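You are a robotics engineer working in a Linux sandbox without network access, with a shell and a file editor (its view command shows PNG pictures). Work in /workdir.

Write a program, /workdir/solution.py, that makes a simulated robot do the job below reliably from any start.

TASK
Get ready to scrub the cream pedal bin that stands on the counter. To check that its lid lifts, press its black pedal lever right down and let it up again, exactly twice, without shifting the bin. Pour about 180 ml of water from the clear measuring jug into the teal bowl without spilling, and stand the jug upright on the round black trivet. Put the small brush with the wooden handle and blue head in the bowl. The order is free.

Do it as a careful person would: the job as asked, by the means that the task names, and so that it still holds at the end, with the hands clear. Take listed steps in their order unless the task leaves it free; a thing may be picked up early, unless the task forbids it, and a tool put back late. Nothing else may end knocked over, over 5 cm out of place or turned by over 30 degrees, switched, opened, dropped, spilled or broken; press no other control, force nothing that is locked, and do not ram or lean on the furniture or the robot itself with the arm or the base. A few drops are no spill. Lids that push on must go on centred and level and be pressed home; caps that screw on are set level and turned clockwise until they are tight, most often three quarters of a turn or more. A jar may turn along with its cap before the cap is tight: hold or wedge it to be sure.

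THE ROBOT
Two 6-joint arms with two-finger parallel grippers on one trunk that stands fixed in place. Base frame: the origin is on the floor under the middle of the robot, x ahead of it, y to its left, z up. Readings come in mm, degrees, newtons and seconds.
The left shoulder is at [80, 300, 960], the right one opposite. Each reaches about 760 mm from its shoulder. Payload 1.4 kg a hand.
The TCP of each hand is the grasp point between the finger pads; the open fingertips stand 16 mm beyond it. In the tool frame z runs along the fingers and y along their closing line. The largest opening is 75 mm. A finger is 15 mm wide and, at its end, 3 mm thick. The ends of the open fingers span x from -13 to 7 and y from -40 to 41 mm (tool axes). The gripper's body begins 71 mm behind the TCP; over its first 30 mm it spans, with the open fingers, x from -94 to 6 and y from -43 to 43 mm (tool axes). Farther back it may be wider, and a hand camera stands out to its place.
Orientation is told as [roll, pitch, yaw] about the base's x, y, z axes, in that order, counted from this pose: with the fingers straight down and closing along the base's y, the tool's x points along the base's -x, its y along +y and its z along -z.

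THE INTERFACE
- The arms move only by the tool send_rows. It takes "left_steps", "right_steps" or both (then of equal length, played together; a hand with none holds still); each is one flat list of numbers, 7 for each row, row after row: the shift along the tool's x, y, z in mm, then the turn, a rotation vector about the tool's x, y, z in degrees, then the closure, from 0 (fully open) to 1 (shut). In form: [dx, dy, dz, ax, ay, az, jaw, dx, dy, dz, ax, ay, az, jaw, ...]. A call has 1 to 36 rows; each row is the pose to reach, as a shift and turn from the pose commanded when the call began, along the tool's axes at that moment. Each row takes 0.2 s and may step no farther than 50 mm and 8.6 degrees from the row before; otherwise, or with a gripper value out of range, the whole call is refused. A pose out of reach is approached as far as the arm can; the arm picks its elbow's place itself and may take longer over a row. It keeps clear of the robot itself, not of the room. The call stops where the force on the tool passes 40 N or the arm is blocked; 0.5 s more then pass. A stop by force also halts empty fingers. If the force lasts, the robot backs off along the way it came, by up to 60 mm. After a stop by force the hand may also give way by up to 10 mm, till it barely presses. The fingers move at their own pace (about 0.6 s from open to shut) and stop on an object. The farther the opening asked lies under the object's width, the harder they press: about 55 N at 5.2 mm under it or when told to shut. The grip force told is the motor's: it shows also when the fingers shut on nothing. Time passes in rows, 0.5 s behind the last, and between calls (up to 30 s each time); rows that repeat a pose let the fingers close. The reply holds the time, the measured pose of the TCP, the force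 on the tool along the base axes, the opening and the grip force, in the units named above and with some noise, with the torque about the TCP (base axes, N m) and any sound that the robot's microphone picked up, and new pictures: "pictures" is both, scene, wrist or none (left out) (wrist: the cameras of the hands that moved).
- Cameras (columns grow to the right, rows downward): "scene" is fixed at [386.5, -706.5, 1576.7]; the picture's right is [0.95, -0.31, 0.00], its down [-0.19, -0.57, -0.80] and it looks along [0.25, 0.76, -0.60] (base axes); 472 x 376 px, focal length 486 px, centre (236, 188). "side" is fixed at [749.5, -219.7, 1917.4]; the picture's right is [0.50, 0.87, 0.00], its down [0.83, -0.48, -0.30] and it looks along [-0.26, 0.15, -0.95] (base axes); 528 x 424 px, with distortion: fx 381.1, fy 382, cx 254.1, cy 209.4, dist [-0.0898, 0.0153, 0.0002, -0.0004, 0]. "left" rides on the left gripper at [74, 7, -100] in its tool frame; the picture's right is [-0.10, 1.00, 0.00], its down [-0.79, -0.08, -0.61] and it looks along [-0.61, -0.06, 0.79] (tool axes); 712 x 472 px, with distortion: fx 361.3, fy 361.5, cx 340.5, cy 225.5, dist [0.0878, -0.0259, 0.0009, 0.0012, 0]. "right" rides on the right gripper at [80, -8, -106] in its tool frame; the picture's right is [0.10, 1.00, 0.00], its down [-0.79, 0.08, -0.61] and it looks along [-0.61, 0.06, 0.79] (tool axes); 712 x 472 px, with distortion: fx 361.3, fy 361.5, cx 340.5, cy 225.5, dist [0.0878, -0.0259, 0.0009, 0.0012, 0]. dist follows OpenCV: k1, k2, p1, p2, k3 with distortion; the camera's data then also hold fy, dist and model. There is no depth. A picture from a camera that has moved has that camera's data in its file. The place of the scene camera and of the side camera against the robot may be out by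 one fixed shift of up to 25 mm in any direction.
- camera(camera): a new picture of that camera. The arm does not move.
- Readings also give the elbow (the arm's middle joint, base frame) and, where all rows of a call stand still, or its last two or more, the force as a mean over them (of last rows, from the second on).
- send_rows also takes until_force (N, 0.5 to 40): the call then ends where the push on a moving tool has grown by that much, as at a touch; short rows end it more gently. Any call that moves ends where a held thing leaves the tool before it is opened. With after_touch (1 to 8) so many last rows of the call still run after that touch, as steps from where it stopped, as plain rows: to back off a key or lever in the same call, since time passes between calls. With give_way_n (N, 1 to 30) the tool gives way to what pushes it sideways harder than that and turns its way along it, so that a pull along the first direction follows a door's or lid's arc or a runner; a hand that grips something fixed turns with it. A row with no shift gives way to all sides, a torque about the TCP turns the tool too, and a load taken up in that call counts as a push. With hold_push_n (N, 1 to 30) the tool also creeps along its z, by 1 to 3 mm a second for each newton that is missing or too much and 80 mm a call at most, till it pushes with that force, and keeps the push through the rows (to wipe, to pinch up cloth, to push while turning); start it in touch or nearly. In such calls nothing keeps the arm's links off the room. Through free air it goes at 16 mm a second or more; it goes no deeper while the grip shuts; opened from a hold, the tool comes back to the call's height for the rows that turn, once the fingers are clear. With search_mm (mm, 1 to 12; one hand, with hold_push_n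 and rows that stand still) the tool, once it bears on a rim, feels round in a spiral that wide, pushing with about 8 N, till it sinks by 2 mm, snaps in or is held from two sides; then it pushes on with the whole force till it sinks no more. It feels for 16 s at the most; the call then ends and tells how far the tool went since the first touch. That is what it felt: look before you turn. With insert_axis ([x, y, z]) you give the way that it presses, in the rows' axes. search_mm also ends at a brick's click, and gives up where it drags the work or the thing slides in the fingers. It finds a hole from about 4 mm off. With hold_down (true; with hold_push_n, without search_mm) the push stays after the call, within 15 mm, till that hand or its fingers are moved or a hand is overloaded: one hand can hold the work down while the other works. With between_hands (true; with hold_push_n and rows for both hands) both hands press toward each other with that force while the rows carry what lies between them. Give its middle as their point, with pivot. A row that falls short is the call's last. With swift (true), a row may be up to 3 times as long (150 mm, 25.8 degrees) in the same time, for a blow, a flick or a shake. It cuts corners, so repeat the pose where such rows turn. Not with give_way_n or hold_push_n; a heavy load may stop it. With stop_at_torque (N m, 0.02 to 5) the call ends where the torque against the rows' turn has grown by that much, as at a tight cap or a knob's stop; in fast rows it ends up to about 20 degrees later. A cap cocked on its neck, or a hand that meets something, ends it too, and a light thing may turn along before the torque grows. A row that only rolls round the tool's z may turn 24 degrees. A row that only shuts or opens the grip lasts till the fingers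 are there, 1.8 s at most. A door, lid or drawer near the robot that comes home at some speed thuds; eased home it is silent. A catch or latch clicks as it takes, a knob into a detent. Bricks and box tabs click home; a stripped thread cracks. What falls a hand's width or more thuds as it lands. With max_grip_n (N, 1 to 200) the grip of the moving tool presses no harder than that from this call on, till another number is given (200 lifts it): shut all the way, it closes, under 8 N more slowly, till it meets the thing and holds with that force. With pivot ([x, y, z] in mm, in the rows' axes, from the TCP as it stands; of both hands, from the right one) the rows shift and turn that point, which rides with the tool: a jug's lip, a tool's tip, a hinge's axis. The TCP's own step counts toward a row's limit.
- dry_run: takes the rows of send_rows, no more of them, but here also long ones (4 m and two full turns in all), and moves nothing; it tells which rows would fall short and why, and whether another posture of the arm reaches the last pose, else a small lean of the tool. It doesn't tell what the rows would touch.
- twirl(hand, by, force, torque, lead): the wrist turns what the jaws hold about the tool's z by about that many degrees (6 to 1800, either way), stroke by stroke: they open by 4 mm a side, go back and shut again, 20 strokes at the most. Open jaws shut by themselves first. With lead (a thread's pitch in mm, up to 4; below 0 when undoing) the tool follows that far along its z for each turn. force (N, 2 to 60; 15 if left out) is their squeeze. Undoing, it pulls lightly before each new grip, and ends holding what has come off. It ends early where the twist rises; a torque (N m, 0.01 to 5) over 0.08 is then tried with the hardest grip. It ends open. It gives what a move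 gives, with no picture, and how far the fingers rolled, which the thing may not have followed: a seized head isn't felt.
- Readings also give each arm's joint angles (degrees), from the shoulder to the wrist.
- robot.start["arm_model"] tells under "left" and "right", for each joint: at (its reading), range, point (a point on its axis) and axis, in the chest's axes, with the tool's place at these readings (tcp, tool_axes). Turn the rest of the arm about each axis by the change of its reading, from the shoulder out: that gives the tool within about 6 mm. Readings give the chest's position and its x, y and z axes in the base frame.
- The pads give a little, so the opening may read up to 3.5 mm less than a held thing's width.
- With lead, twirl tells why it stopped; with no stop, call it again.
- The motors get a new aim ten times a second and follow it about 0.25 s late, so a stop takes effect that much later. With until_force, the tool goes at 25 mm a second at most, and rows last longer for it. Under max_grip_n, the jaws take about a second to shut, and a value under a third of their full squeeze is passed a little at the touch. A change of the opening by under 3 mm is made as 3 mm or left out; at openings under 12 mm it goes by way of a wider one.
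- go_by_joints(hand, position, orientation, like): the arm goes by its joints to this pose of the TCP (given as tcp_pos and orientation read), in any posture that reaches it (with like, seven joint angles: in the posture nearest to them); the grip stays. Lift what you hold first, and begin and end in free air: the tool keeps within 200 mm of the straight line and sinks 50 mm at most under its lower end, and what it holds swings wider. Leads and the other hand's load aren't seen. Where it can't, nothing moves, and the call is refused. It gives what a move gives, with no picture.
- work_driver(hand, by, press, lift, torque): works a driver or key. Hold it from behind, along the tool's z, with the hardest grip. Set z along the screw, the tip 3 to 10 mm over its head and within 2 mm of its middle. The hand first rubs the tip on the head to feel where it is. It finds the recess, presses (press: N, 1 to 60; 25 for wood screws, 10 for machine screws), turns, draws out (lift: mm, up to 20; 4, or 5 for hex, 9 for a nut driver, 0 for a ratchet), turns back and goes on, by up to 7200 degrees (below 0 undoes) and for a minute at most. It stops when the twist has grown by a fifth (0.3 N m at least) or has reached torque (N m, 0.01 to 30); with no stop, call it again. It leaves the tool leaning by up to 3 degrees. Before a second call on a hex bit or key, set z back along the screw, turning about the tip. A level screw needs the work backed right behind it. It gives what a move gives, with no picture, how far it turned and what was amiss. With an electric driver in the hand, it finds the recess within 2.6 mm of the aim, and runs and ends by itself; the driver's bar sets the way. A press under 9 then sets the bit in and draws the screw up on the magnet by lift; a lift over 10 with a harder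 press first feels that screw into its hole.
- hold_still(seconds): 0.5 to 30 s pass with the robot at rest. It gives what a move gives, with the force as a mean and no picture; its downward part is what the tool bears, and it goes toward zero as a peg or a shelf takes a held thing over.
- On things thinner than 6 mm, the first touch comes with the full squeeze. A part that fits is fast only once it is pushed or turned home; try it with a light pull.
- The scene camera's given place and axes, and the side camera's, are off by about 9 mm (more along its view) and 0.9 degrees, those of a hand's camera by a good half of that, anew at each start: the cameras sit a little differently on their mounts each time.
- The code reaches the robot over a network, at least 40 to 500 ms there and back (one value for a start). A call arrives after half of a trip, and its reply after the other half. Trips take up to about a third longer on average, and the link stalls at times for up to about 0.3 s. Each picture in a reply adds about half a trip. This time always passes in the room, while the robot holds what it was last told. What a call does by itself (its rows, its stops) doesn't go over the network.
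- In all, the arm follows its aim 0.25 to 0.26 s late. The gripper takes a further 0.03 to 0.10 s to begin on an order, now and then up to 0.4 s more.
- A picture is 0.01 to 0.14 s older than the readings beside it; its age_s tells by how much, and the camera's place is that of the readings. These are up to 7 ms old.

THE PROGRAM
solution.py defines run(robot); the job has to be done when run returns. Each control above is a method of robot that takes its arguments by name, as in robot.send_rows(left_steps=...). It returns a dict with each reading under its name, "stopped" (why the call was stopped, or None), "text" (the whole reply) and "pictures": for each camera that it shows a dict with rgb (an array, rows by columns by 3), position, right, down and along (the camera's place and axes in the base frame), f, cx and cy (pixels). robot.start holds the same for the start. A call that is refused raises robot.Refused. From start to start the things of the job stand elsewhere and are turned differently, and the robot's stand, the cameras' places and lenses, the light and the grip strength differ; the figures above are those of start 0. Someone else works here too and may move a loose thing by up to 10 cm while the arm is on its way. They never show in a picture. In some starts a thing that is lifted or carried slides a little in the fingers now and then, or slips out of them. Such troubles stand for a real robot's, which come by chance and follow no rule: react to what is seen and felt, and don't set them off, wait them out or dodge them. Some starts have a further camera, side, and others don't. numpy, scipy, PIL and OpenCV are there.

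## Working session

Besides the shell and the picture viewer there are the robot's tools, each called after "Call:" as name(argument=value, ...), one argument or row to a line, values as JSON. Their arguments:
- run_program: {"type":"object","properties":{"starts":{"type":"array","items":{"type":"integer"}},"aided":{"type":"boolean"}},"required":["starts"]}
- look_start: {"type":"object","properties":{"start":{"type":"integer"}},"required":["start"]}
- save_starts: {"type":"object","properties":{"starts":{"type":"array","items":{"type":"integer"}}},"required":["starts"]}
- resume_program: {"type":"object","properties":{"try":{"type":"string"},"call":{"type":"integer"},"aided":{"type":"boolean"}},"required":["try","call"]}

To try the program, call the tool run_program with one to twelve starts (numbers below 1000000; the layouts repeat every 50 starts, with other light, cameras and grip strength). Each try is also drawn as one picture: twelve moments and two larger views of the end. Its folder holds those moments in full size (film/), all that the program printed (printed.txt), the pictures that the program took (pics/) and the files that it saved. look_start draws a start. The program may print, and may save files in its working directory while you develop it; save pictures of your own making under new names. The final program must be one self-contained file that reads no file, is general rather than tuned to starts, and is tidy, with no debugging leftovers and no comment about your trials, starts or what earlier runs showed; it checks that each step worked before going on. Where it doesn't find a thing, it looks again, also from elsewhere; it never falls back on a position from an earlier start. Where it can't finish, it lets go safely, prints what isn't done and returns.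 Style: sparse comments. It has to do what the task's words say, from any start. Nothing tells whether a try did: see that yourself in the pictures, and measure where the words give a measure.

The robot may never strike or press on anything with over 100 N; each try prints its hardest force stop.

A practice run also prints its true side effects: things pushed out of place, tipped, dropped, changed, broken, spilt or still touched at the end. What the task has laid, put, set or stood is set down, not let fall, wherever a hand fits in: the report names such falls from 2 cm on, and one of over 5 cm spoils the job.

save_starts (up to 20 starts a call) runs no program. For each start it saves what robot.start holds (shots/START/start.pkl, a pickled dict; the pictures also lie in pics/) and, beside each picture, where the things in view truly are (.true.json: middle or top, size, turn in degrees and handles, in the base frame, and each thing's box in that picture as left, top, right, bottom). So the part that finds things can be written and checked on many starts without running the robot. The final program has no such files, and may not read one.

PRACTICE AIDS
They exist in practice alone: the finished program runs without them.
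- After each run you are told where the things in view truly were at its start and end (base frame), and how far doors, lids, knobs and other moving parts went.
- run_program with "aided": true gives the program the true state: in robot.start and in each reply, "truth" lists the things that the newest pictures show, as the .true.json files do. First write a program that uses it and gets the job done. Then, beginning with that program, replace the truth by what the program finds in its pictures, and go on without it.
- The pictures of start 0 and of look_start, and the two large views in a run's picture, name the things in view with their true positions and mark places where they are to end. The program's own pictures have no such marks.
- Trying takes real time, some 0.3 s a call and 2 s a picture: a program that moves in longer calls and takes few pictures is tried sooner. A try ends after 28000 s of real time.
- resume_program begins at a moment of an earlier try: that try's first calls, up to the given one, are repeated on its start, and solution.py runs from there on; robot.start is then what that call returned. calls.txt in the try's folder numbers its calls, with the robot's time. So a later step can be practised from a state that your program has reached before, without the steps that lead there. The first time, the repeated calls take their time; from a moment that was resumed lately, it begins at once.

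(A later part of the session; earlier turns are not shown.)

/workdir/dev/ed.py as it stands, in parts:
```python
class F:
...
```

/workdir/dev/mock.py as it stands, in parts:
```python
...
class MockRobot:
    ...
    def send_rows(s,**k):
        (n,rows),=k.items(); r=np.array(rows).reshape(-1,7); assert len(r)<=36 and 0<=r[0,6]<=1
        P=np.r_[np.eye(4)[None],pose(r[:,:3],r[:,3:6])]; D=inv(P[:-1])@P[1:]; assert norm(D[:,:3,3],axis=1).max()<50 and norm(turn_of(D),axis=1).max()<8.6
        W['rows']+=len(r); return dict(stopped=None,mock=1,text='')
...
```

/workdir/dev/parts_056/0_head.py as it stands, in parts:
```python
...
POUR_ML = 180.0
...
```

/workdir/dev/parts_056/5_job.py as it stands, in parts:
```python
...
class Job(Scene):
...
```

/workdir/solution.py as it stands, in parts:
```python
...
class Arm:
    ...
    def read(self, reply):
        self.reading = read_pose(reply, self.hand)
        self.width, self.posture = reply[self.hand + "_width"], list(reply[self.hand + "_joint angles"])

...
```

View /workdir/view/s40.png

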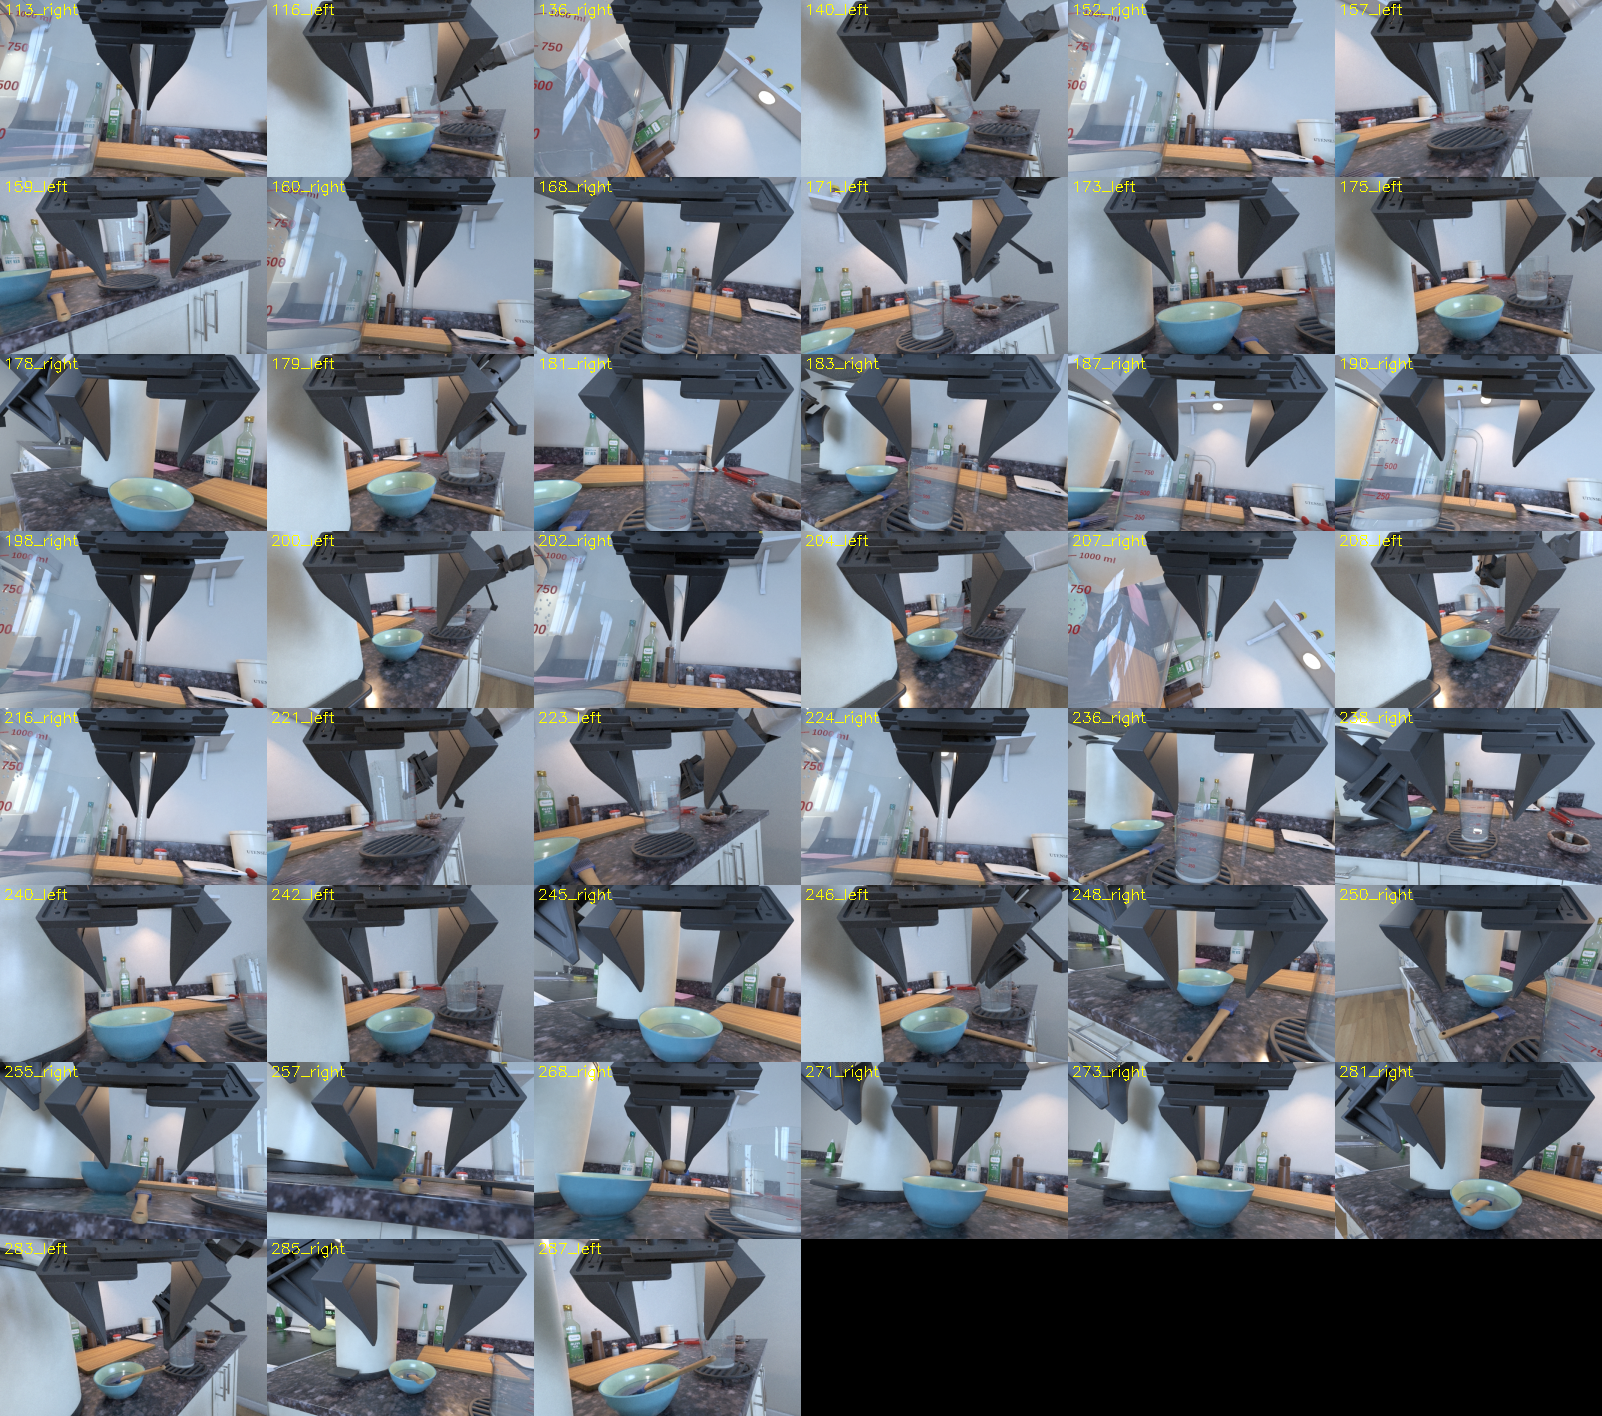

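View /workdir/view/s49.png

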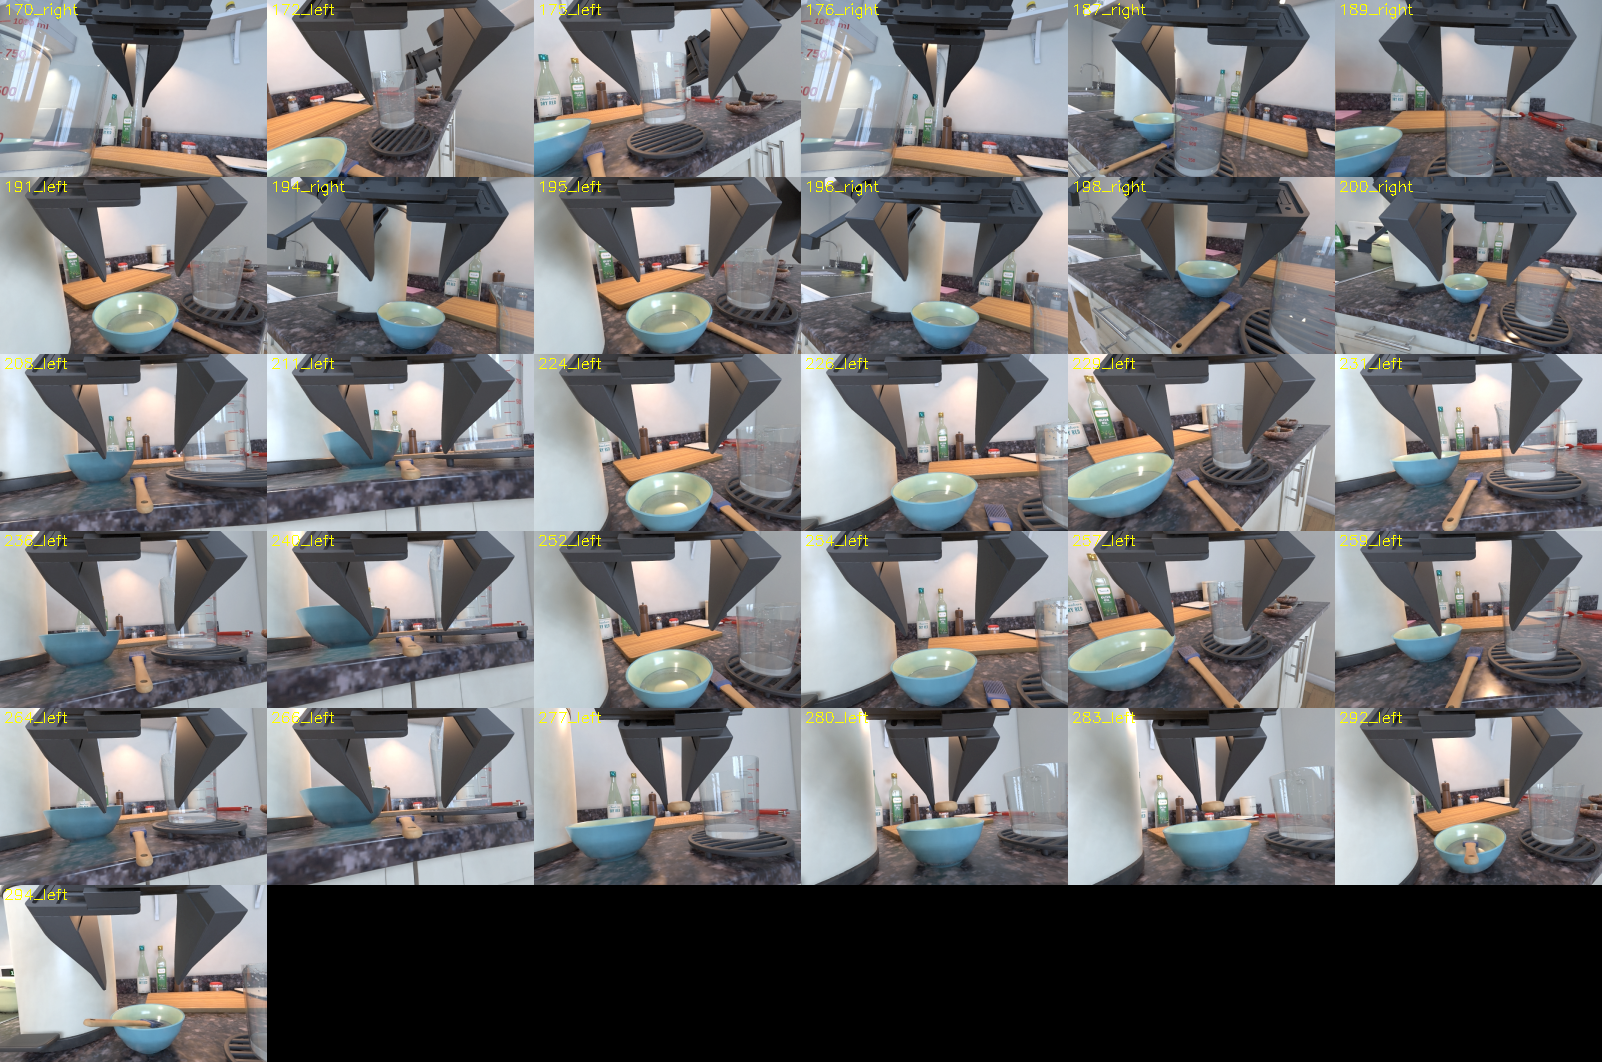

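View /workdir/view/s39.png

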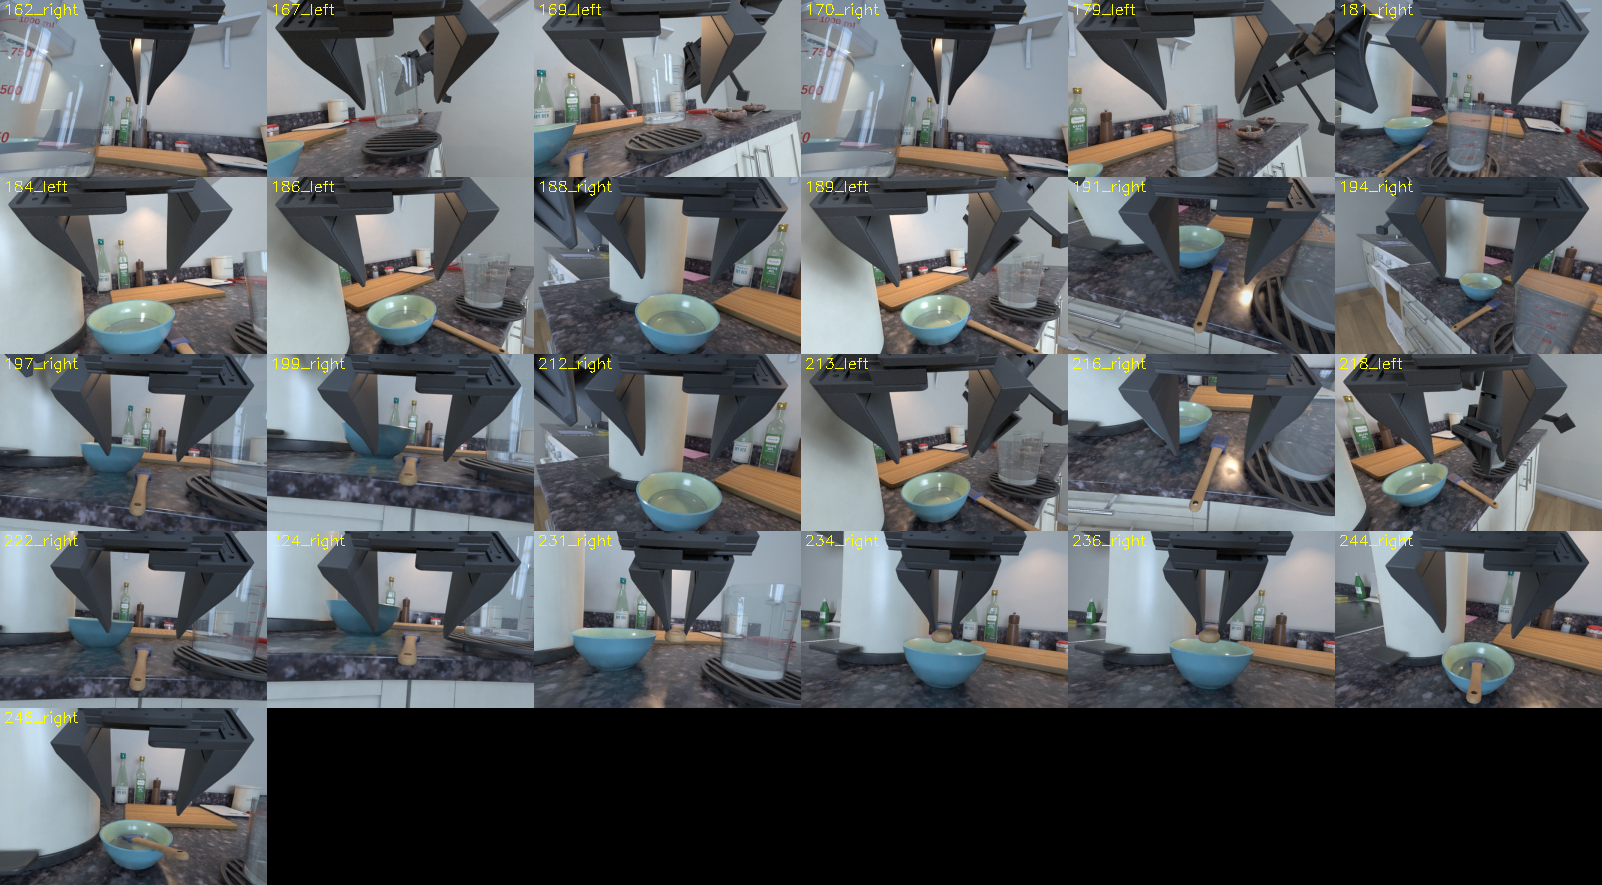

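```bash
cd /workdir && cmp solution.py dev/final_056.py && echo same && cat dev/dump2.py
```

```text
same
import numpy as np
from scipy.spatial.transform import Rotation as R
def run(robot):
    r=robot.send_rows(right_steps=[0,0,0,0,0,0,1])
    M=(R.from_euler('xyz',r['right_orientation'],degrees=True)*R.from_euler('y',180,degrees=True)).as_matrix()
    d=M.T@np.array([-140,0,30.])
    rows=[[*(d*k/10),0,0,0,1] for k in range(1,11)]+[[*d,0,0,5*k,1] for k in range(1,10)]+[[*d,0,0,45,0]]*8
    robot.send_rows(right_steps=np.ravel(rows).tolist()); robot.hold_still(seconds=8)
```

```bash
cd /workdir
grep -B1 go_by runs/059_start49/calls.txt | tail -5; grep -B1 go_by runs/057_start39/calls.txt | tail -2; grep camera runs/057_start40/calls.txt | sed -n 19,24p
cat > dev/peek2.py <<'E'
import numpy as np
from scipy.spatial.transform import Rotation as R
def run(robot):
    s = robot.start
    print("stopped:", s.get("stopped"), [s.get(h + k) for h in ("left", "right") for k in ("_tcp_pos", "_width")])
    if s.get("stopped"):
        return
    r = robot.hold_still(seconds=0.5)
    if not 5 < r["right_width"] < 11:
        return
    M = (R.from_euler('xyz', r['right_orientation'], degrees=True) * R.from_euler('y', 180, degrees=True)).as_matrix()
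    up, d = M.T @ np.array([0, 0, 40.]), M.T @ np.array([410 - r['right_tcp_pos'][0], 0, 0.])
    rows = [[*(up * k / 3), 0, 0, 0, 1] for k in (1, 2, 3)] + [[*(up + d * k / 20), 0, 0, 0, 1] for k in range(1, 21)]
    rows += [[*(up + d), 0, 0, 7.5 * k, 1] for k in range(1, 7)] + [[*(up + d), 0, 0, 45, 0]] * 7
    robot.send_rows(right_steps=np.ravel(rows).tolist()); robot.hold_still(seconds=8)
E
cp dev/peek2.py solution.py
```

```text
187 340.2 s send_rows
188 341.0 s go_by_joints
--
213 381.6 s send_rows
214 382.4 s go_by_joints
176 361.3 s send_rows
177 362.2 s go_by_joints
62 155.3 s camera
65 159.8 s camera
84 181.6 s camera
86 185.3 s camera
93 191.3 s camera
96 194.6 s camera
```

Call:
resume_program(
  try="059_start49",
  call=188,
)

```text
start 49: the program ran to its end; ended at 342 s after 1 calls; force stops 0; side effects: none; picture: runs/060_start49/film.png
truly, at the start (base frame, mm): pedal middle [570.0, 250.0, 954.0], turned to -0.0 degrees (shut 0.0, open 6.0); measuring jug middle [748.0, -247.0, 987.0], turned -88.0 degrees; teal bowl middle [630.0, 30.0, 949.0], turned -90.0 degrees; trivet top [560.0, -190.0, 933.0], turned -90.0 degrees; pastry brush middle [550.0, -48.0, 921.0], turned 0.0 degrees; trivet middle [560.0, -190.0, 924.0], turned -90.0 degrees; pedal bin middle [720.0, 250.0, 1087.0], turned -90.0 degrees; mushroom gills middle [571.0, -524.0, 940.0], turned -90.0 degrees; mushroom gills middle [563.0, -534.0, 940.0], turned -90.0 degrees; mushroom gills middle [590.0, -521.0, 940.0], turned -90.0 degrees; mushroom gills middle [562.0, -556.0, 940.0], turned -90.0 degrees; front right burner knob middle [574.0, 620.0, 848.0], turned to 0.0 degrees (shut 0.0, open 190.0); mushroom gills middle [609.0, -524.0,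 940.0], turned -90.0 degrees; mushroom gills middle [566.0, -572.0, 940.0], turned -90.0 degrees; portobello mushroom middle [590.0, -550.0, 933.0], turned -90.0 degrees; mushroom stem middle [590.0, -550.0, 951.0], turned -90.0 degrees
truly, at the end (base frame, mm): pedal middle [570.0, 250.0, 954.0], turned to -0.0 degrees (shut 0.0, open 6.0); measuring jug middle [572.0, -205.0, 1005.0], turned -71.0 degrees; teal bowl middle [630.0, 30.0, 949.0], turned -90.0 degrees; trivet top [560.0, -190.0, 933.0], turned -90.0 degrees; pastry brush middle [542.0, -62.0, 921.0], turned -14.0 degrees; trivet middle [560.0, -190.0, 924.0], turned -90.0 degrees; mushroom gills middle [563.0, -534.0, 940.0], turned -90.0 degrees; mushroom gills middle [562.0, -556.0, 940.0], turned -90.0 degrees; mushroom gills middle [571.0, -524.0, 940.0], turned -90.0 degrees; mushroom gills middle [566.0, -572.0, 940.0], turned -90.0 degrees; mushroom gills middle [590.0, -521.0, 940.0], turned -90.0 degrees; mushroom stem middle [590.0, -550.0, 951.0], turned -90.0 degrees; pedal bin middle [720.0, 250.0, 1087.0], turned -90.0 degrees; mushroom gills middle [578.0, -578.0, 940.0], turned -90.0 degrees; portobello mushroom middle [590.0, -550.0, 933.0], turned -90.0 degrees; mushroom gills middle [609.0, -524.0, 940.0], turned -90.0 degrees
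truly, parts that move: pedal turns from 0 (shut) to 6 (open) degrees: -0 at the start, -0 to 6.5 on the way, -0 at the end; front right burner knob turns from 0 (shut) to 190 (open) degrees: 0 at the start, 0 to 0 on the way, 0 at the end; pedal bin lid turns from 0 (shut) to 94 (open) degrees: -0 at the start, -0 to -0 on the way, -0 at the end; top kitchen unit drawer slides from 0 (shut) to 635 (open) mm: 0 at the start, 0 to 0 on the way, 0 at the end; second kitchen unit drawer slides from 0 (shut) to 635 (open) mm: 0 at the start, 0 to 0 on the way, 0 at the end
stopped: None [[482.8, -49.2, 979.9], 0.0, [264.7, -448.1, 1114.2], 75.0]
```

Call:
resume_program(
  try="059_start49",
  call=213,
)

```text
start 49: the program ran to its end; ended at 385 s after 1 calls; force stops 0; side effects: pastry brush is still touched; picture: runs/061_start49/film.png
truly, at the start (base frame, mm): pedal middle [570.0, 250.0, 954.0], turned to -0.0 degrees (shut 0.0, open 6.0); measuring jug middle [748.0, -247.0, 987.0], turned -88.0 degrees; teal bowl middle [630.0, 30.0, 949.0], turned -90.0 degrees; trivet top [560.0, -190.0, 933.0], turned -90.0 degrees; pastry brush middle [550.0, -48.0, 921.0], turned 0.0 degrees; trivet middle [560.0, -190.0, 924.0], turned -90.0 degrees; pedal bin middle [720.0, 250.0, 1087.0], turned -90.0 degrees; mushroom gills middle [571.0, -524.0, 940.0], turned -90.0 degrees; mushroom gills middle [563.0, -534.0, 940.0], turned -90.0 degrees; mushroom gills middle [590.0, -521.0, 940.0], turned -90.0 degrees; mushroom gills middle [562.0, -556.0, 940.0], turned -90.0 degrees; front right burner knob middle [574.0, 620.0, 848.0], turned to 0.0 degrees (shut 0.0, open 190.0); mushroom gills middle [609.0, -524.0, 940.0], turned -90.0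 degrees; mushroom gills middle [566.0, -572.0, 940.0], turned -90.0 degrees; portobello mushroom middle [590.0, -550.0, 933.0], turned -90.0 degrees; mushroom stem middle [590.0, -550.0, 951.0], turned -90.0 degrees
truly, at the end (base frame, mm): pedal middle [570.0, 250.0, 954.0], turned to -0.0 degrees (shut 0.0, open 6.0); measuring jug middle [572.0, -205.0, 1005.0], turned -71.0 degrees; teal bowl middle [630.0, 30.0, 949.0], turned -90.0 degrees; trivet top [560.0, -190.0, 933.0], turned -90.0 degrees; pastry brush middle [542.0, -60.0, 1002.0], turned -14.0 degrees; trivet middle [560.0, -190.0, 924.0], turned -90.0 degrees; mushroom gills middle [563.0, -534.0, 940.0], turned -90.0 degrees; mushroom gills middle [562.0, -556.0, 940.0], turned -90.0 degrees; mushroom gills middle [571.0, -524.0, 940.0], turned -90.0 degrees; mushroom gills middle [566.0, -572.0, 940.0], turned -90.0 degrees; mushroom gills middle [590.0, -521.0, 940.0], turned -90.0 degrees; mushroom stem middle [590.0, -550.0, 951.0], turned -90.0 degrees; pedal bin middle [720.0, 250.0, 1087.0], turned -90.0 degrees; mushroom gills middle [578.0, -578.0, 940.0], turned -90.0 degrees; portobello mushroom middle [590.0, -550.0, 933.0], turned -90.0 degrees; mushroom gills middle [609.0, -524.0, 940.0], turned -90.0 degrees
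truly, parts that move: pedal turns from 0 (shut) to 6 (open) degrees: -0 at the start, -0 to -0 on the way, -0 at the end; front right burner knob turns from 0 (shut) to 190 (open) degrees: 0 at the start, 0 to 0 on the way, 0 at the end; pedal bin lid turns from 0 (shut) to 94 (open) degrees: -0 at the start, -0 to -0 on the way, -0 at the end
stopped: None [[478.1, -43.2, 1015.4], 15.9, [264.7, -448.2, 1114.2], 75.0]
```

Call:
resume_program(
  try="057_start39",
  call=176,
)

```text
start 39: the program ran to its end; ended at 361 s after 0 calls; force stops 0; side effects: none; picture: runs/062_start39/film.png
truly, at the start (base frame, mm): pedal middle [570.0, 150.0, 954.0], turned to -0.0 degrees (shut 0.0, open 6.0); measuring jug middle [740.0, -257.0, 987.0], turned -93.0 degrees; teal bowl middle [630.0, -70.0, 949.0], turned -90.0 degrees; trivet top [529.0, -313.0, 933.0], turned -180.0 degrees; pastry brush middle [550.0, -148.0, 921.0], turned 0.0 degrees; trivet middle [529.0, -313.0, 924.0], turned -180.0 degrees; front right burner knob middle [574.0, 520.0, 848.0], turned to 0.0 degrees (shut 0.0, open 190.0); pedal bin middle [720.0, 150.0, 1087.0], turned -90.0 degrees; mushroom gills middle [571.0, -624.0, 940.0], turned -90.0 degrees; mushroom gills middle [563.0, -634.0, 940.0], turned -90.0 degrees; mushroom gills middle [590.0, -621.0, 940.0], turned -90.0 degrees; top kitchen unit drawer middle [788.0, 144.0, 790.0], slid to 0.0 (shut 0.0, open 635.0); left pot cupboard door middle [517.0, -384.0, 518.0], turned to 0.0 degrees (shut 0.0, open 108.0); mushroom gills middle [562.0, -656.0, 940.0], turned -90.0 degrees; mushroom gills middle [609.0, -624.0, 940.0], turned -90.0 degrees
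truly, at the end (base frame, mm): pedal middle [570.0, 150.0, 954.0], turned to -0.0 degrees (shut 0.0, open 6.0); measuring jug middle [542.0, -329.0, 1005.0], turned -72.0 degrees; teal bowl middle [630.0, -70.0, 949.0], turned -90.0 degrees; trivet top [529.0, -313.0, 933.0], turned -180.0 degrees; pastry brush middle [532.0, -159.0, 920.0], turned -12.0 degrees; trivet middle [529.0, -313.0, 924.0], turned -180.0 degrees; pedal bin middle [720.0, 150.0, 1087.0], turned -90.0 degrees; pedal bin lid middle [719.0, 150.0, 1278.0], turned to -0.0 degrees (shut 0.0, open 94.0); top kitchen unit drawer middle [788.0, 144.0, 790.0], slid to 0.0 (shut 0.0, open 635.0)
truly, parts that move: pedal turns from 0 (shut) to 6 (open) degrees: -0 at the start, -0 to 6.5 on the way, -0 at the end; front right burner knob turns from 0 (shut) to 190 (open) degrees: 0 at the start, 0 to 0 on the way, 0 at the end; top kitchen unit drawer slides from 0 (shut) to 635 (open) mm: 0 at the start, 0 to 0 on the way, 0 at the end; left pot cupboard door turns from 0 (shut) to 108 (open) degrees: 0 at the start, 0 to 0 on the way, 0 at the end; pedal bin lid turns from 0 (shut) to 94 (open) degrees: -0 at the start, -0 to -0 on the way, -0 at the end; second kitchen unit drawer slides from 0 (shut) to 635 (open) mm: 0 at the start, 0 to 0 on the way, 0 at the end
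stopped: stopped in row 11 (right hand): the held thing left the tool; the commanded pose is now the measured one [[503.0, 32.0, 1109.7], 75.0, [468.7, -144.0, 979.8], 0.0]
```

Call:
resume_program(
  try="057_start40",
  call=84,
)

```text
start 40: the program ran to its end; ended at 193 s after 3 calls; force stops 0; side effects: water jug is still touched; picture: runs/063_start40/film.png
truly, at the start (base frame, mm): pedal middle [620.0, 200.0, 954.0], turned to -0.0 degrees (shut 0.0, open 6.0); measuring jug middle [780.0, -215.0, 987.0], turned -90.0 degrees; teal bowl middle [680.0, -20.0, 949.0], turned -90.0 degrees; trivet top [606.0, -277.0, 933.0], turned 89.0 degrees; pastry brush middle [600.0, -98.0, 921.0], turned 0.0 degrees; trivet middle [606.0, -277.0, 924.0], turned 89.0 degrees; front right burner knob middle [624.0, 570.0, 848.0], turned to 0.0 degrees (shut 0.0, open 190.0); mushroom gills middle [613.0, -584.0, 940.0], turned -90.0 degrees; mushroom gills middle [612.0, -606.0, 940.0], turned -90.0 degrees; mushroom gills middle [659.0, -574.0, 940.0], turned -90.0 degrees; portobello mushroom middle [640.0, -600.0, 933.0], turned -90.0 degrees; mushroom stem middle [640.0, -600.0, 951.0], turned -90.0 degrees; mushroom gills middle [616.0, -622.0, 940.0], turned -90.0 degrees; mushroom gills middle [667.0, -584.0, 940.0], turned -90.0 degrees; pedal bin middle [770.0, 200.0, 1087.0], turned -90.0 degrees; left pot cupboard door middle [567.0, -334.0, 518.0], turned to 0.0 degrees (shut 0.0, open 108.0)
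truly, at the end (base frame, mm): pedal middle [620.0, 200.0, 954.0], turned to -0.0 degrees (shut 0.0, open 6.0); measuring jug middle [756.0, -218.0, 1064.0], turned -89.0 degrees; teal bowl middle [680.0, -20.0, 949.0], turned -90.0 degrees; trivet top [606.0, -277.0, 933.0], turned 89.0 degrees; pastry brush middle [600.0, -98.0, 921.0], turned 0.0 degrees; trivet middle [606.0, -277.0, 924.0], turned 89.0 degrees; pedal bin middle [770.0, 200.0, 1087.0], turned -90.0 degrees; pedal bin lid middle [769.0, 200.0, 1278.0], turned to -0.0 degrees (shut 0.0, open 94.0); bamboo cutting board middle [1025.0, -220.0, 924.0], turned -90.0 degrees; top kitchen unit drawer middle [838.0, 194.0, 790.0], slid to 0.0 (shut 0.0, open 635.0)
truly, parts that move: pedal turns from 0 (shut) to 6 (open) degrees: -0 at the start, -0 to 6.5 on the way, -0 at the end; front right burner knob turns from 0 (shut) to 190 (open) degrees: 0 at the start, 0 to 0 on the way, 0 at the end; left pot cupboard door turns from 0 (shut) to 108 (open) degrees: 0 at the start, 0 to 0 on the way, 0 at the end; pedal bin lid turns from 0 (shut) to 94 (open) degrees: -0 at the start, -0 to -0 on the way, -0 at the end; top kitchen unit drawer slides from 0 (shut) to 635 (open) mm: 0 at the start, 0 to 0 on the way, 0 at the end; back right burner knob turns from 0 (shut) to 190 (open) degrees: 0 at the start, 0 to 0 on the way, 0 at the end; second kitchen unit drawer slides from 0 (shut) to 635 (open) mm: 0 at the start, 0 to 0 on the way, 0 at the end
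stopped: None [[548.1, 88.1, 1077.9], 74.8, [755.3, -298.8, 1038.1], 9.6]
```

Call:
resume_program(
  try="057_start40",
  call=184,
)

```text
start 40: the program ran to its end; ended at 416 s after 3 calls; force stops 0; side effects: water jug tipped; spilled 52 ml or g; water jug was dropped, not set down; something was spilt; picture: runs/064_start40/film.png
truly, at the start (base frame, mm): pedal middle [620.0, 200.0, 954.0], turned to -0.0 degrees (shut 0.0, open 6.0); measuring jug middle [780.0, -215.0, 987.0], turned -90.0 degrees; teal bowl middle [680.0, -20.0, 949.0], turned -90.0 degrees; trivet top [606.0, -277.0, 933.0], turned 89.0 degrees; pastry brush middle [600.0, -98.0, 921.0], turned 0.0 degrees; trivet middle [606.0, -277.0, 924.0], turned 89.0 degrees; front right burner knob middle [624.0, 570.0, 848.0], turned to 0.0 degrees (shut 0.0, open 190.0); mushroom gills middle [613.0, -584.0, 940.0], turned -90.0 degrees; mushroom gills middle [612.0, -606.0, 940.0], turned -90.0 degrees; mushroom gills middle [659.0, -574.0, 940.0], turned -90.0 degrees; portobello mushroom middle [640.0, -600.0, 933.0], turned -90.0 degrees; mushroom stem middle [640.0, -600.0, 951.0], turned -90.0 degrees; mushroom gills middle [616.0, -622.0, 940.0], turned -90.0 degrees; mushroom gills middle [667.0, -584.0, 940.0], turned -90.0 degrees; pedal bin middle [770.0, 200.0, 1087.0], turned -90.0 degrees; left pot cupboard door middle [567.0, -334.0, 518.0], turned to 0.0 degrees (shut 0.0, open 108.0)
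truly, at the end (base frame, mm): pedal middle [620.0, 200.0, 954.0], turned to -0.0 degrees (shut 0.0, open 6.0); measuring jug middle [43.0, -294.0, 75.0], turned 161.0 degrees; teal bowl middle [680.0, -20.0, 949.0], turned -90.0 degrees; trivet top [607.0, -277.0, 933.0], turned 89.0 degrees; pastry brush middle [600.0, -98.0, 921.0], turned 0.0 degrees; trivet middle [607.0, -277.0, 924.0], turned 89.0 degrees; pedal bin middle [770.0, 200.0, 1087.0], turned -90.0 degrees; mushroom gills middle [613.0, -584.0, 940.0], turned -90.0 degrees; pedal bin lid middle [769.0, 200.0, 1278.0], turned to -0.0 degrees (shut 0.0, open 94.0); mushroom gills middle [640.0, -571.0, 940.0], turned -90.0 degrees; mushroom gills middle [612.0, -606.0, 940.0], turned -90.0 degrees; mushroom stem middle [640.0, -600.0, 951.0], turned -90.0 degrees; mushroom gills middle [659.0, -574.0, 940.0], turned -90.0 degrees; mushroom gills middle [616.0, -622.0, 940.0], turned -90.0 degrees; portobello mushroom middle [640.0, -600.0, 933.0], turned -90.0 degrees; mushroom gills middle [667.0, -584.0, 940.0], turned -90.0 degrees
truly, parts that move: pedal turns from 0 (shut) to 6 (open) degrees: -0 at the start, -0 to -0 on the way, -0 at the end; front right burner knob turns from 0 (shut) to 190 (open) degrees: 0 at the start, 0 to 0 on the way, 0 at the end; left pot cupboard door turns from 0 (shut) to 108 (open) degrees: 0 at the start, 0 to 0 on the way, 0 at the end; pedal bin lid turns from 0 (shut) to 94 (open) degrees: -0 at the start, -0 to -0 on the way, -0 at the end; top kitchen unit drawer slides from 0 (shut) to 635 (open) mm: 0 at the start, 0 to 0 on the way, 0 at the end
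stopped: None [[509.1, 173.9, 1082.7], 74.8, [621.8, -380.3, 1050.7], 9.6]
```

```bash
cd /workdir && cp dev/final_056.py solution.py && cmp solution.py runs/059_start49/solution.py && echo restored
```

```text
restored
```

```bash
cd /workdir && cat > dev/peek3.py <<'E'
import numpy as np
from scipy.spatial.transform import Rotation as R
def run(robot):
    r = robot.hold_still(seconds=0.5)
    for _ in range(14):
        x, y, z = r['right_tcp_pos']
        if x < 420:
            break
        M = (R.from_euler('xyz', r['right_orientation'], degrees=True) * R.from_euler('y', 180, degrees=True)).as_matrix()
        d = M.T @ np.array([-45, 0, np.clip(1085 - z, 0, 45)])
        r = robot.send_rows(right_steps=np.ravel([[*(d * k / 5), 0, 0, 0, 1] for k in range(1, 6)]).tolist())
    robot.send_rows(right_steps=np.ravel([[0, 0, 0, 0, 0, 7.5 * k, 1] for k in range(1, 7)] + [[0, 0, 0, 0, 0, 45, 0]] * 7).tolist())
    robot.send_rows(right_steps=[0] * 35)
    robot.hold_still(seconds=8)
E
cp dev/peek3.py solution.py
```

```text
(no output)
```

Call:
resume_program(
  try="057_start40",
  call=84,
)

```text
start 40: the program ran to its end; ended at 210 s after 12 calls; force stops 0; side effects: water jug tipped; spilled 258 ml or g; water jug was dropped, not set down; something was spilt; picture: runs/065_start40/film.png
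truly, at the start (base frame, mm): pedal middle [620.0, 200.0, 954.0], turned to -0.0 degrees (shut 0.0, open 6.0); measuring jug middle [780.0, -215.0, 987.0], turned -90.0 degrees; teal bowl middle [680.0, -20.0, 949.0], turned -90.0 degrees; trivet top [606.0, -277.0, 933.0], turned 89.0 degrees; pastry brush middle [600.0, -98.0, 921.0], turned 0.0 degrees; trivet middle [606.0, -277.0, 924.0], turned 89.0 degrees; front right burner knob middle [624.0, 570.0, 848.0], turned to 0.0 degrees (shut 0.0, open 190.0); mushroom gills middle [613.0, -584.0, 940.0], turned -90.0 degrees; mushroom gills middle [612.0, -606.0, 940.0], turned -90.0 degrees; mushroom gills middle [659.0, -574.0, 940.0], turned -90.0 degrees; portobello mushroom middle [640.0, -600.0, 933.0], turned -90.0 degrees; mushroom stem middle [640.0, -600.0, 951.0], turned -90.0 degrees; mushroom gills middle [616.0, -622.0, 940.0], turned -90.0 degrees; mushroom gills middle [667.0, -584.0, 940.0], turned -90.0 degrees; pedal bin middle [770.0, 200.0, 1087.0], turned -90.0 degrees; left pot cupboard door middle [567.0, -334.0, 518.0], turned to 0.0 degrees (shut 0.0, open 108.0)
truly, at the end (base frame, mm): pedal middle [620.0, 200.0, 954.0], turned to -0.0 degrees (shut 0.0, open 6.0); measuring jug middle [552.0, -1071.0, 48.0], turned 72.0 degrees; teal bowl middle [680.0, -20.0, 949.0], turned -90.0 degrees; trivet top [606.0, -277.0, 933.0], turned 89.0 degrees; pastry brush middle [600.0, -98.0, 921.0], turned 0.0 degrees; pedal bin middle [770.0, 200.0, 1087.0], turned -90.0 degrees; trivet middle [606.0, -277.0, 924.0], turned 89.0 degrees; pedal bin lid middle [769.0, 200.0, 1278.0], turned to -0.0 degrees (shut 0.0, open 94.0); mushroom gills middle [613.0, -584.0, 940.0], turned -90.0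 degrees; mushroom gills middle [612.0, -606.0, 940.0], turned -90.0 degrees; mushroom gills middle [659.0, -574.0, 940.0], turned -90.0 degrees; mushroom stem middle [640.0, -600.0, 951.0], turned -90.0 degrees; mushroom gills middle [616.0, -622.0, 940.0], turned -90.0 degrees; portobello mushroom middle [640.0, -600.0, 933.0], turned -90.0 degrees; mushroom gills middle [667.0, -584.0, 940.0], turned -90.0 degrees; top kitchen unit drawer middle [838.0, 194.0, 790.0], slid to 0.0 (shut 0.0, open 635.0)
truly, parts that move: pedal turns from 0 (shut) to 6 (open) degrees: -0 at the start, -0 to -0 on the way, -0 at the end; front right burner knob turns from 0 (shut) to 190 (open) degrees: 0 at the start, 0 to 0 on the way, 0 at the end; left pot cupboard door turns from 0 (shut) to 108 (open) degrees: 0 at the start, 0 to 0 on the way, 0 at the end; pedal bin lid turns from 0 (shut) to 94 (open) degrees: -0 at the start, -0 to -0 on the way, -0 at the end; top kitchen unit drawer slides from 0 (shut) to 635 (open) mm: 0 at the start, 0 to 0 on the way, 0 at the end
```

```bash
cd /workdir && cp dev/final_056.py solution.py && cmp solution.py runs/059_start49/solution.py && echo restored && grep -cE "note\(|truth|open\(|pickle" solution.py; head -27 solution.py
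```

```text
restored
0
"""Try the bin's pedal twice, pour 180 ml into the bowl, stand the jug on the trivet
and lay the brush in the bowl.

Lengths are in mm and angles in degrees; poses are 4x4 matrices in the base frame.
"""
from contextlib import suppress
from functools import cached_property, lru_cache

import cv2
import numpy as np
from numpy.linalg import inv, norm
from scipy.spatial.distance import cdist
from scipy.spatial.transform import Rotation

COUNTER = 915.0
POUR_ML = 180.0
X, Y, Z = np.eye(3)


class Trouble(Exception):
    """A step has not worked."""


class NoVantage(Trouble):
    """No free hand can get to a view of a thing."""
```

```bash
cd /workdir
python - <<'E'
import glob,re,numpy as np
rows=[]
for f in sorted(glob.glob('runs/0[3-5]*_start*/notes.txt')):
    t=open(f).read(); j=re.findall(r'water jug ([\d.]+)',t); b=re.findall(r'water bowl ([\d.]+)',t); p=re.findall(r'tilt jug <.*?> <.*?> ([\d.]+)',t)
    if len(j)==2 and len(b)==1 and p: rows.append((float(p[-1]),float(j[0])-float(j[1]),float(b[0])))
r=np.array(rows); print(len(r),'reckoned, jug difference, bowl: mean',r.mean(0).round(1),'sd',r.std(0).round(1),'min',r.min(0),'max',r.max(0)); print(np.cov(r.T).round(0))
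E
cp dev/peek3.py solution.py
```

```text
91 reckoned, jug difference, bowl: mean [180.3 177.2 179.9] sd [2.5 5.6 6.8] min [174.3 165.6 161.8] max [185.4 192.6 196.6]
[[ 6.  7.  7.]
 [ 7. 31. 27.]
 [ 7. 27. 46.]]
```

Call:
resume_program(
  try="057_start40",
  call=128,
)

```text
start 40: the program ran to its end; ended at 278 s after 9 calls; force stops 0; side effects: water jug tipped; spilled 77 ml or g; water jug was dropped, not set down; something was spilt; picture: runs/066_start40/film.png
truly, at the start (base frame, mm): pedal middle [620.0, 200.0, 954.0], turned to -0.0 degrees (shut 0.0, open 6.0); measuring jug middle [780.0, -215.0, 987.0], turned -90.0 degrees; teal bowl middle [680.0, -20.0, 949.0], turned -90.0 degrees; trivet top [606.0, -277.0, 933.0], turned 89.0 degrees; pastry brush middle [600.0, -98.0, 921.0], turned 0.0 degrees; trivet middle [606.0, -277.0, 924.0], turned 89.0 degrees; front right burner knob middle [624.0, 570.0, 848.0], turned to 0.0 degrees (shut 0.0, open 190.0); mushroom gills middle [613.0, -584.0, 940.0], turned -90.0 degrees; mushroom gills middle [612.0, -606.0, 940.0], turned -90.0 degrees; mushroom gills middle [659.0, -574.0, 940.0], turned -90.0 degrees; portobello mushroom middle [640.0, -600.0, 933.0], turned -90.0 degrees; mushroom stem middle [640.0, -600.0, 951.0], turned -90.0 degrees; mushroom gills middle [616.0, -622.0, 940.0], turned -90.0 degrees; mushroom gills middle [667.0, -584.0, 940.0], turned -90.0 degrees; pedal bin middle [770.0, 200.0, 1087.0], turned -90.0 degrees; left pot cupboard door middle [567.0, -334.0, 518.0], turned to 0.0 degrees (shut 0.0, open 108.0)
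truly, at the end (base frame, mm): pedal middle [620.0, 200.0, 954.0], turned to -0.0 degrees (shut 0.0, open 6.0); measuring jug middle [501.0, -1236.0, 48.0], turned -153.0 degrees; teal bowl middle [680.0, -20.0, 949.0], turned -90.0 degrees; trivet top [606.0, -277.0, 933.0], turned 89.0 degrees; pastry brush middle [600.0, -98.0, 921.0], turned 0.0 degrees; pedal bin middle [770.0, 200.0, 1087.0], turned -90.0 degrees; trivet middle [606.0, -277.0, 924.0], turned 89.0 degrees; pedal bin lid middle [769.0, 200.0, 1278.0], turned to -0.0 degrees (shut 0.0, open 94.0); mushroom gills middle [613.0, -584.0, 940.0], turned -90.0 degrees; mushroom gills middle [640.0, -571.0, 940.0], turned -90.0 degrees; mushroom gills middle [612.0, -606.0, 940.0], turned -90.0 degrees; mushroom stem middle [640.0, -600.0, 951.0], turned -90.0 degrees; mushroom gills middle [659.0, -574.0, 940.0], turned -90.0 degrees; mushroom gills middle [616.0, -622.0, 940.0], turned -90.0 degrees; portobello mushroom middle [640.0, -600.0, 933.0], turned -90.0 degrees; mushroom gills middle [667.0, -584.0, 940.0], turned -90.0 degrees
truly, parts that move: pedal turns from 0 (shut) to 6 (open) degrees: -0 at the start, -0 to -0 on the way, -0 at the end; front right burner knob turns from 0 (shut) to 190 (open) degrees: 0 at the start, 0 to 0 on the way, 0 at the end; left pot cupboard door turns from 0 (shut) to 108 (open) degrees: 0 at the start, 0 to 0 on the way, 0 at the end; pedal bin lid turns from 0 (shut) to 94 (open) degrees: -0 at the start, -0 to -0 on the way, -0 at the end; top kitchen unit drawer slides from 0 (shut) to 635 (open) mm: 0 at the start, 0 to 0 on the way, 0 at the end
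```

```bash
cd /workdir && cp dev/final_056.py solution.py && echo restored
```

```text
restored
```

```bash
cd /workdir/dev && python - <<'E'
from ed import F
F(5).r('''        """Read the bowl's level, and pour again if it is clearly short."""''','''        """Check the reckoned ml by the bowl's waterline, and pour again if they are clearly short."""''')
F(5).r('''            if level > POUR_ML - 20:
                break
            self.poured = level
''','''            self.poured = np.clip(self.poured, level - WATERLINE_DOUBT_ML, level + WATERLINE_DOUBT_ML)
            if self.poured > POUR_ML - 19:
                break
''')
F(5).r('''        if abs(level - POUR_ML) > 30:''','''        if abs(self.poured - POUR_ML) > 19:''')
F(5).r('''        print(f"The bowl holds about {level:.0f} ml.")''','''        print(f"Poured {self.poured:.0f} ml by the jug's tilt, {level:.0f} ml by the bowl's waterline.")''')
F(5).r('''PEDAL_TRAVEL = 26.0
''','''PEDAL_TRAVEL = 26.0
WATERLINE_DOUBT_ML = 15.0
''')
F(5).r('''f"Poured {self.poured:.0f} ml by the jug's tilt, {level:.0f} ml by the bowl's waterline."''','''f"About {self.poured:.0f} ml are poured; the bowl's waterline reads {level:.0f} ml."''')
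E
cat > e21.py <<'E'
# ---- experiment: the first pour is 60 ml short, unknown to the program
_pour=Job.pour
def pour(self):
    if self.poured==0: self.poured=60.0
    _pour(self)
Job.pour=pour
Job.try_pedal=lambda self: None
Job.lay_brush=lambda self: None
E
cd /workdir; grep -A19 "def check_water" dev/parts/5_job.py; sh dev/build.sh e21.py
```

```text
    def check_water(self):
        """Check the reckoned ml by the bowl's waterline, and pour again if they are clearly short."""
        for _ in range(3):
            self.find(self.bowl)
            level = self.bowl.water(self.bowl.views)
            if level is None:
                raise Trouble("no water shows in the bowl")
            self.poured = np.clip(self.poured, level - WATERLINE_DOUBT_ML, level + WATERLINE_DOUBT_ML)
            if self.poured > POUR_ML - 19:
                break
            self.pour()
            self.stand_jug()
        if abs(self.poured - POUR_ML) > 19:
            raise Trouble(f"the bowl holds about {level:.0f} ml")
        print(f"About {self.poured:.0f} ml are poured; the bowl's waterline reads {level:.0f} ml.")

    def stand_jug(self):
        jug, trivet = self.jug, self.trivet
        arm = self.holder(jug) or self.take_jug()
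        if trivet.T is None:
```

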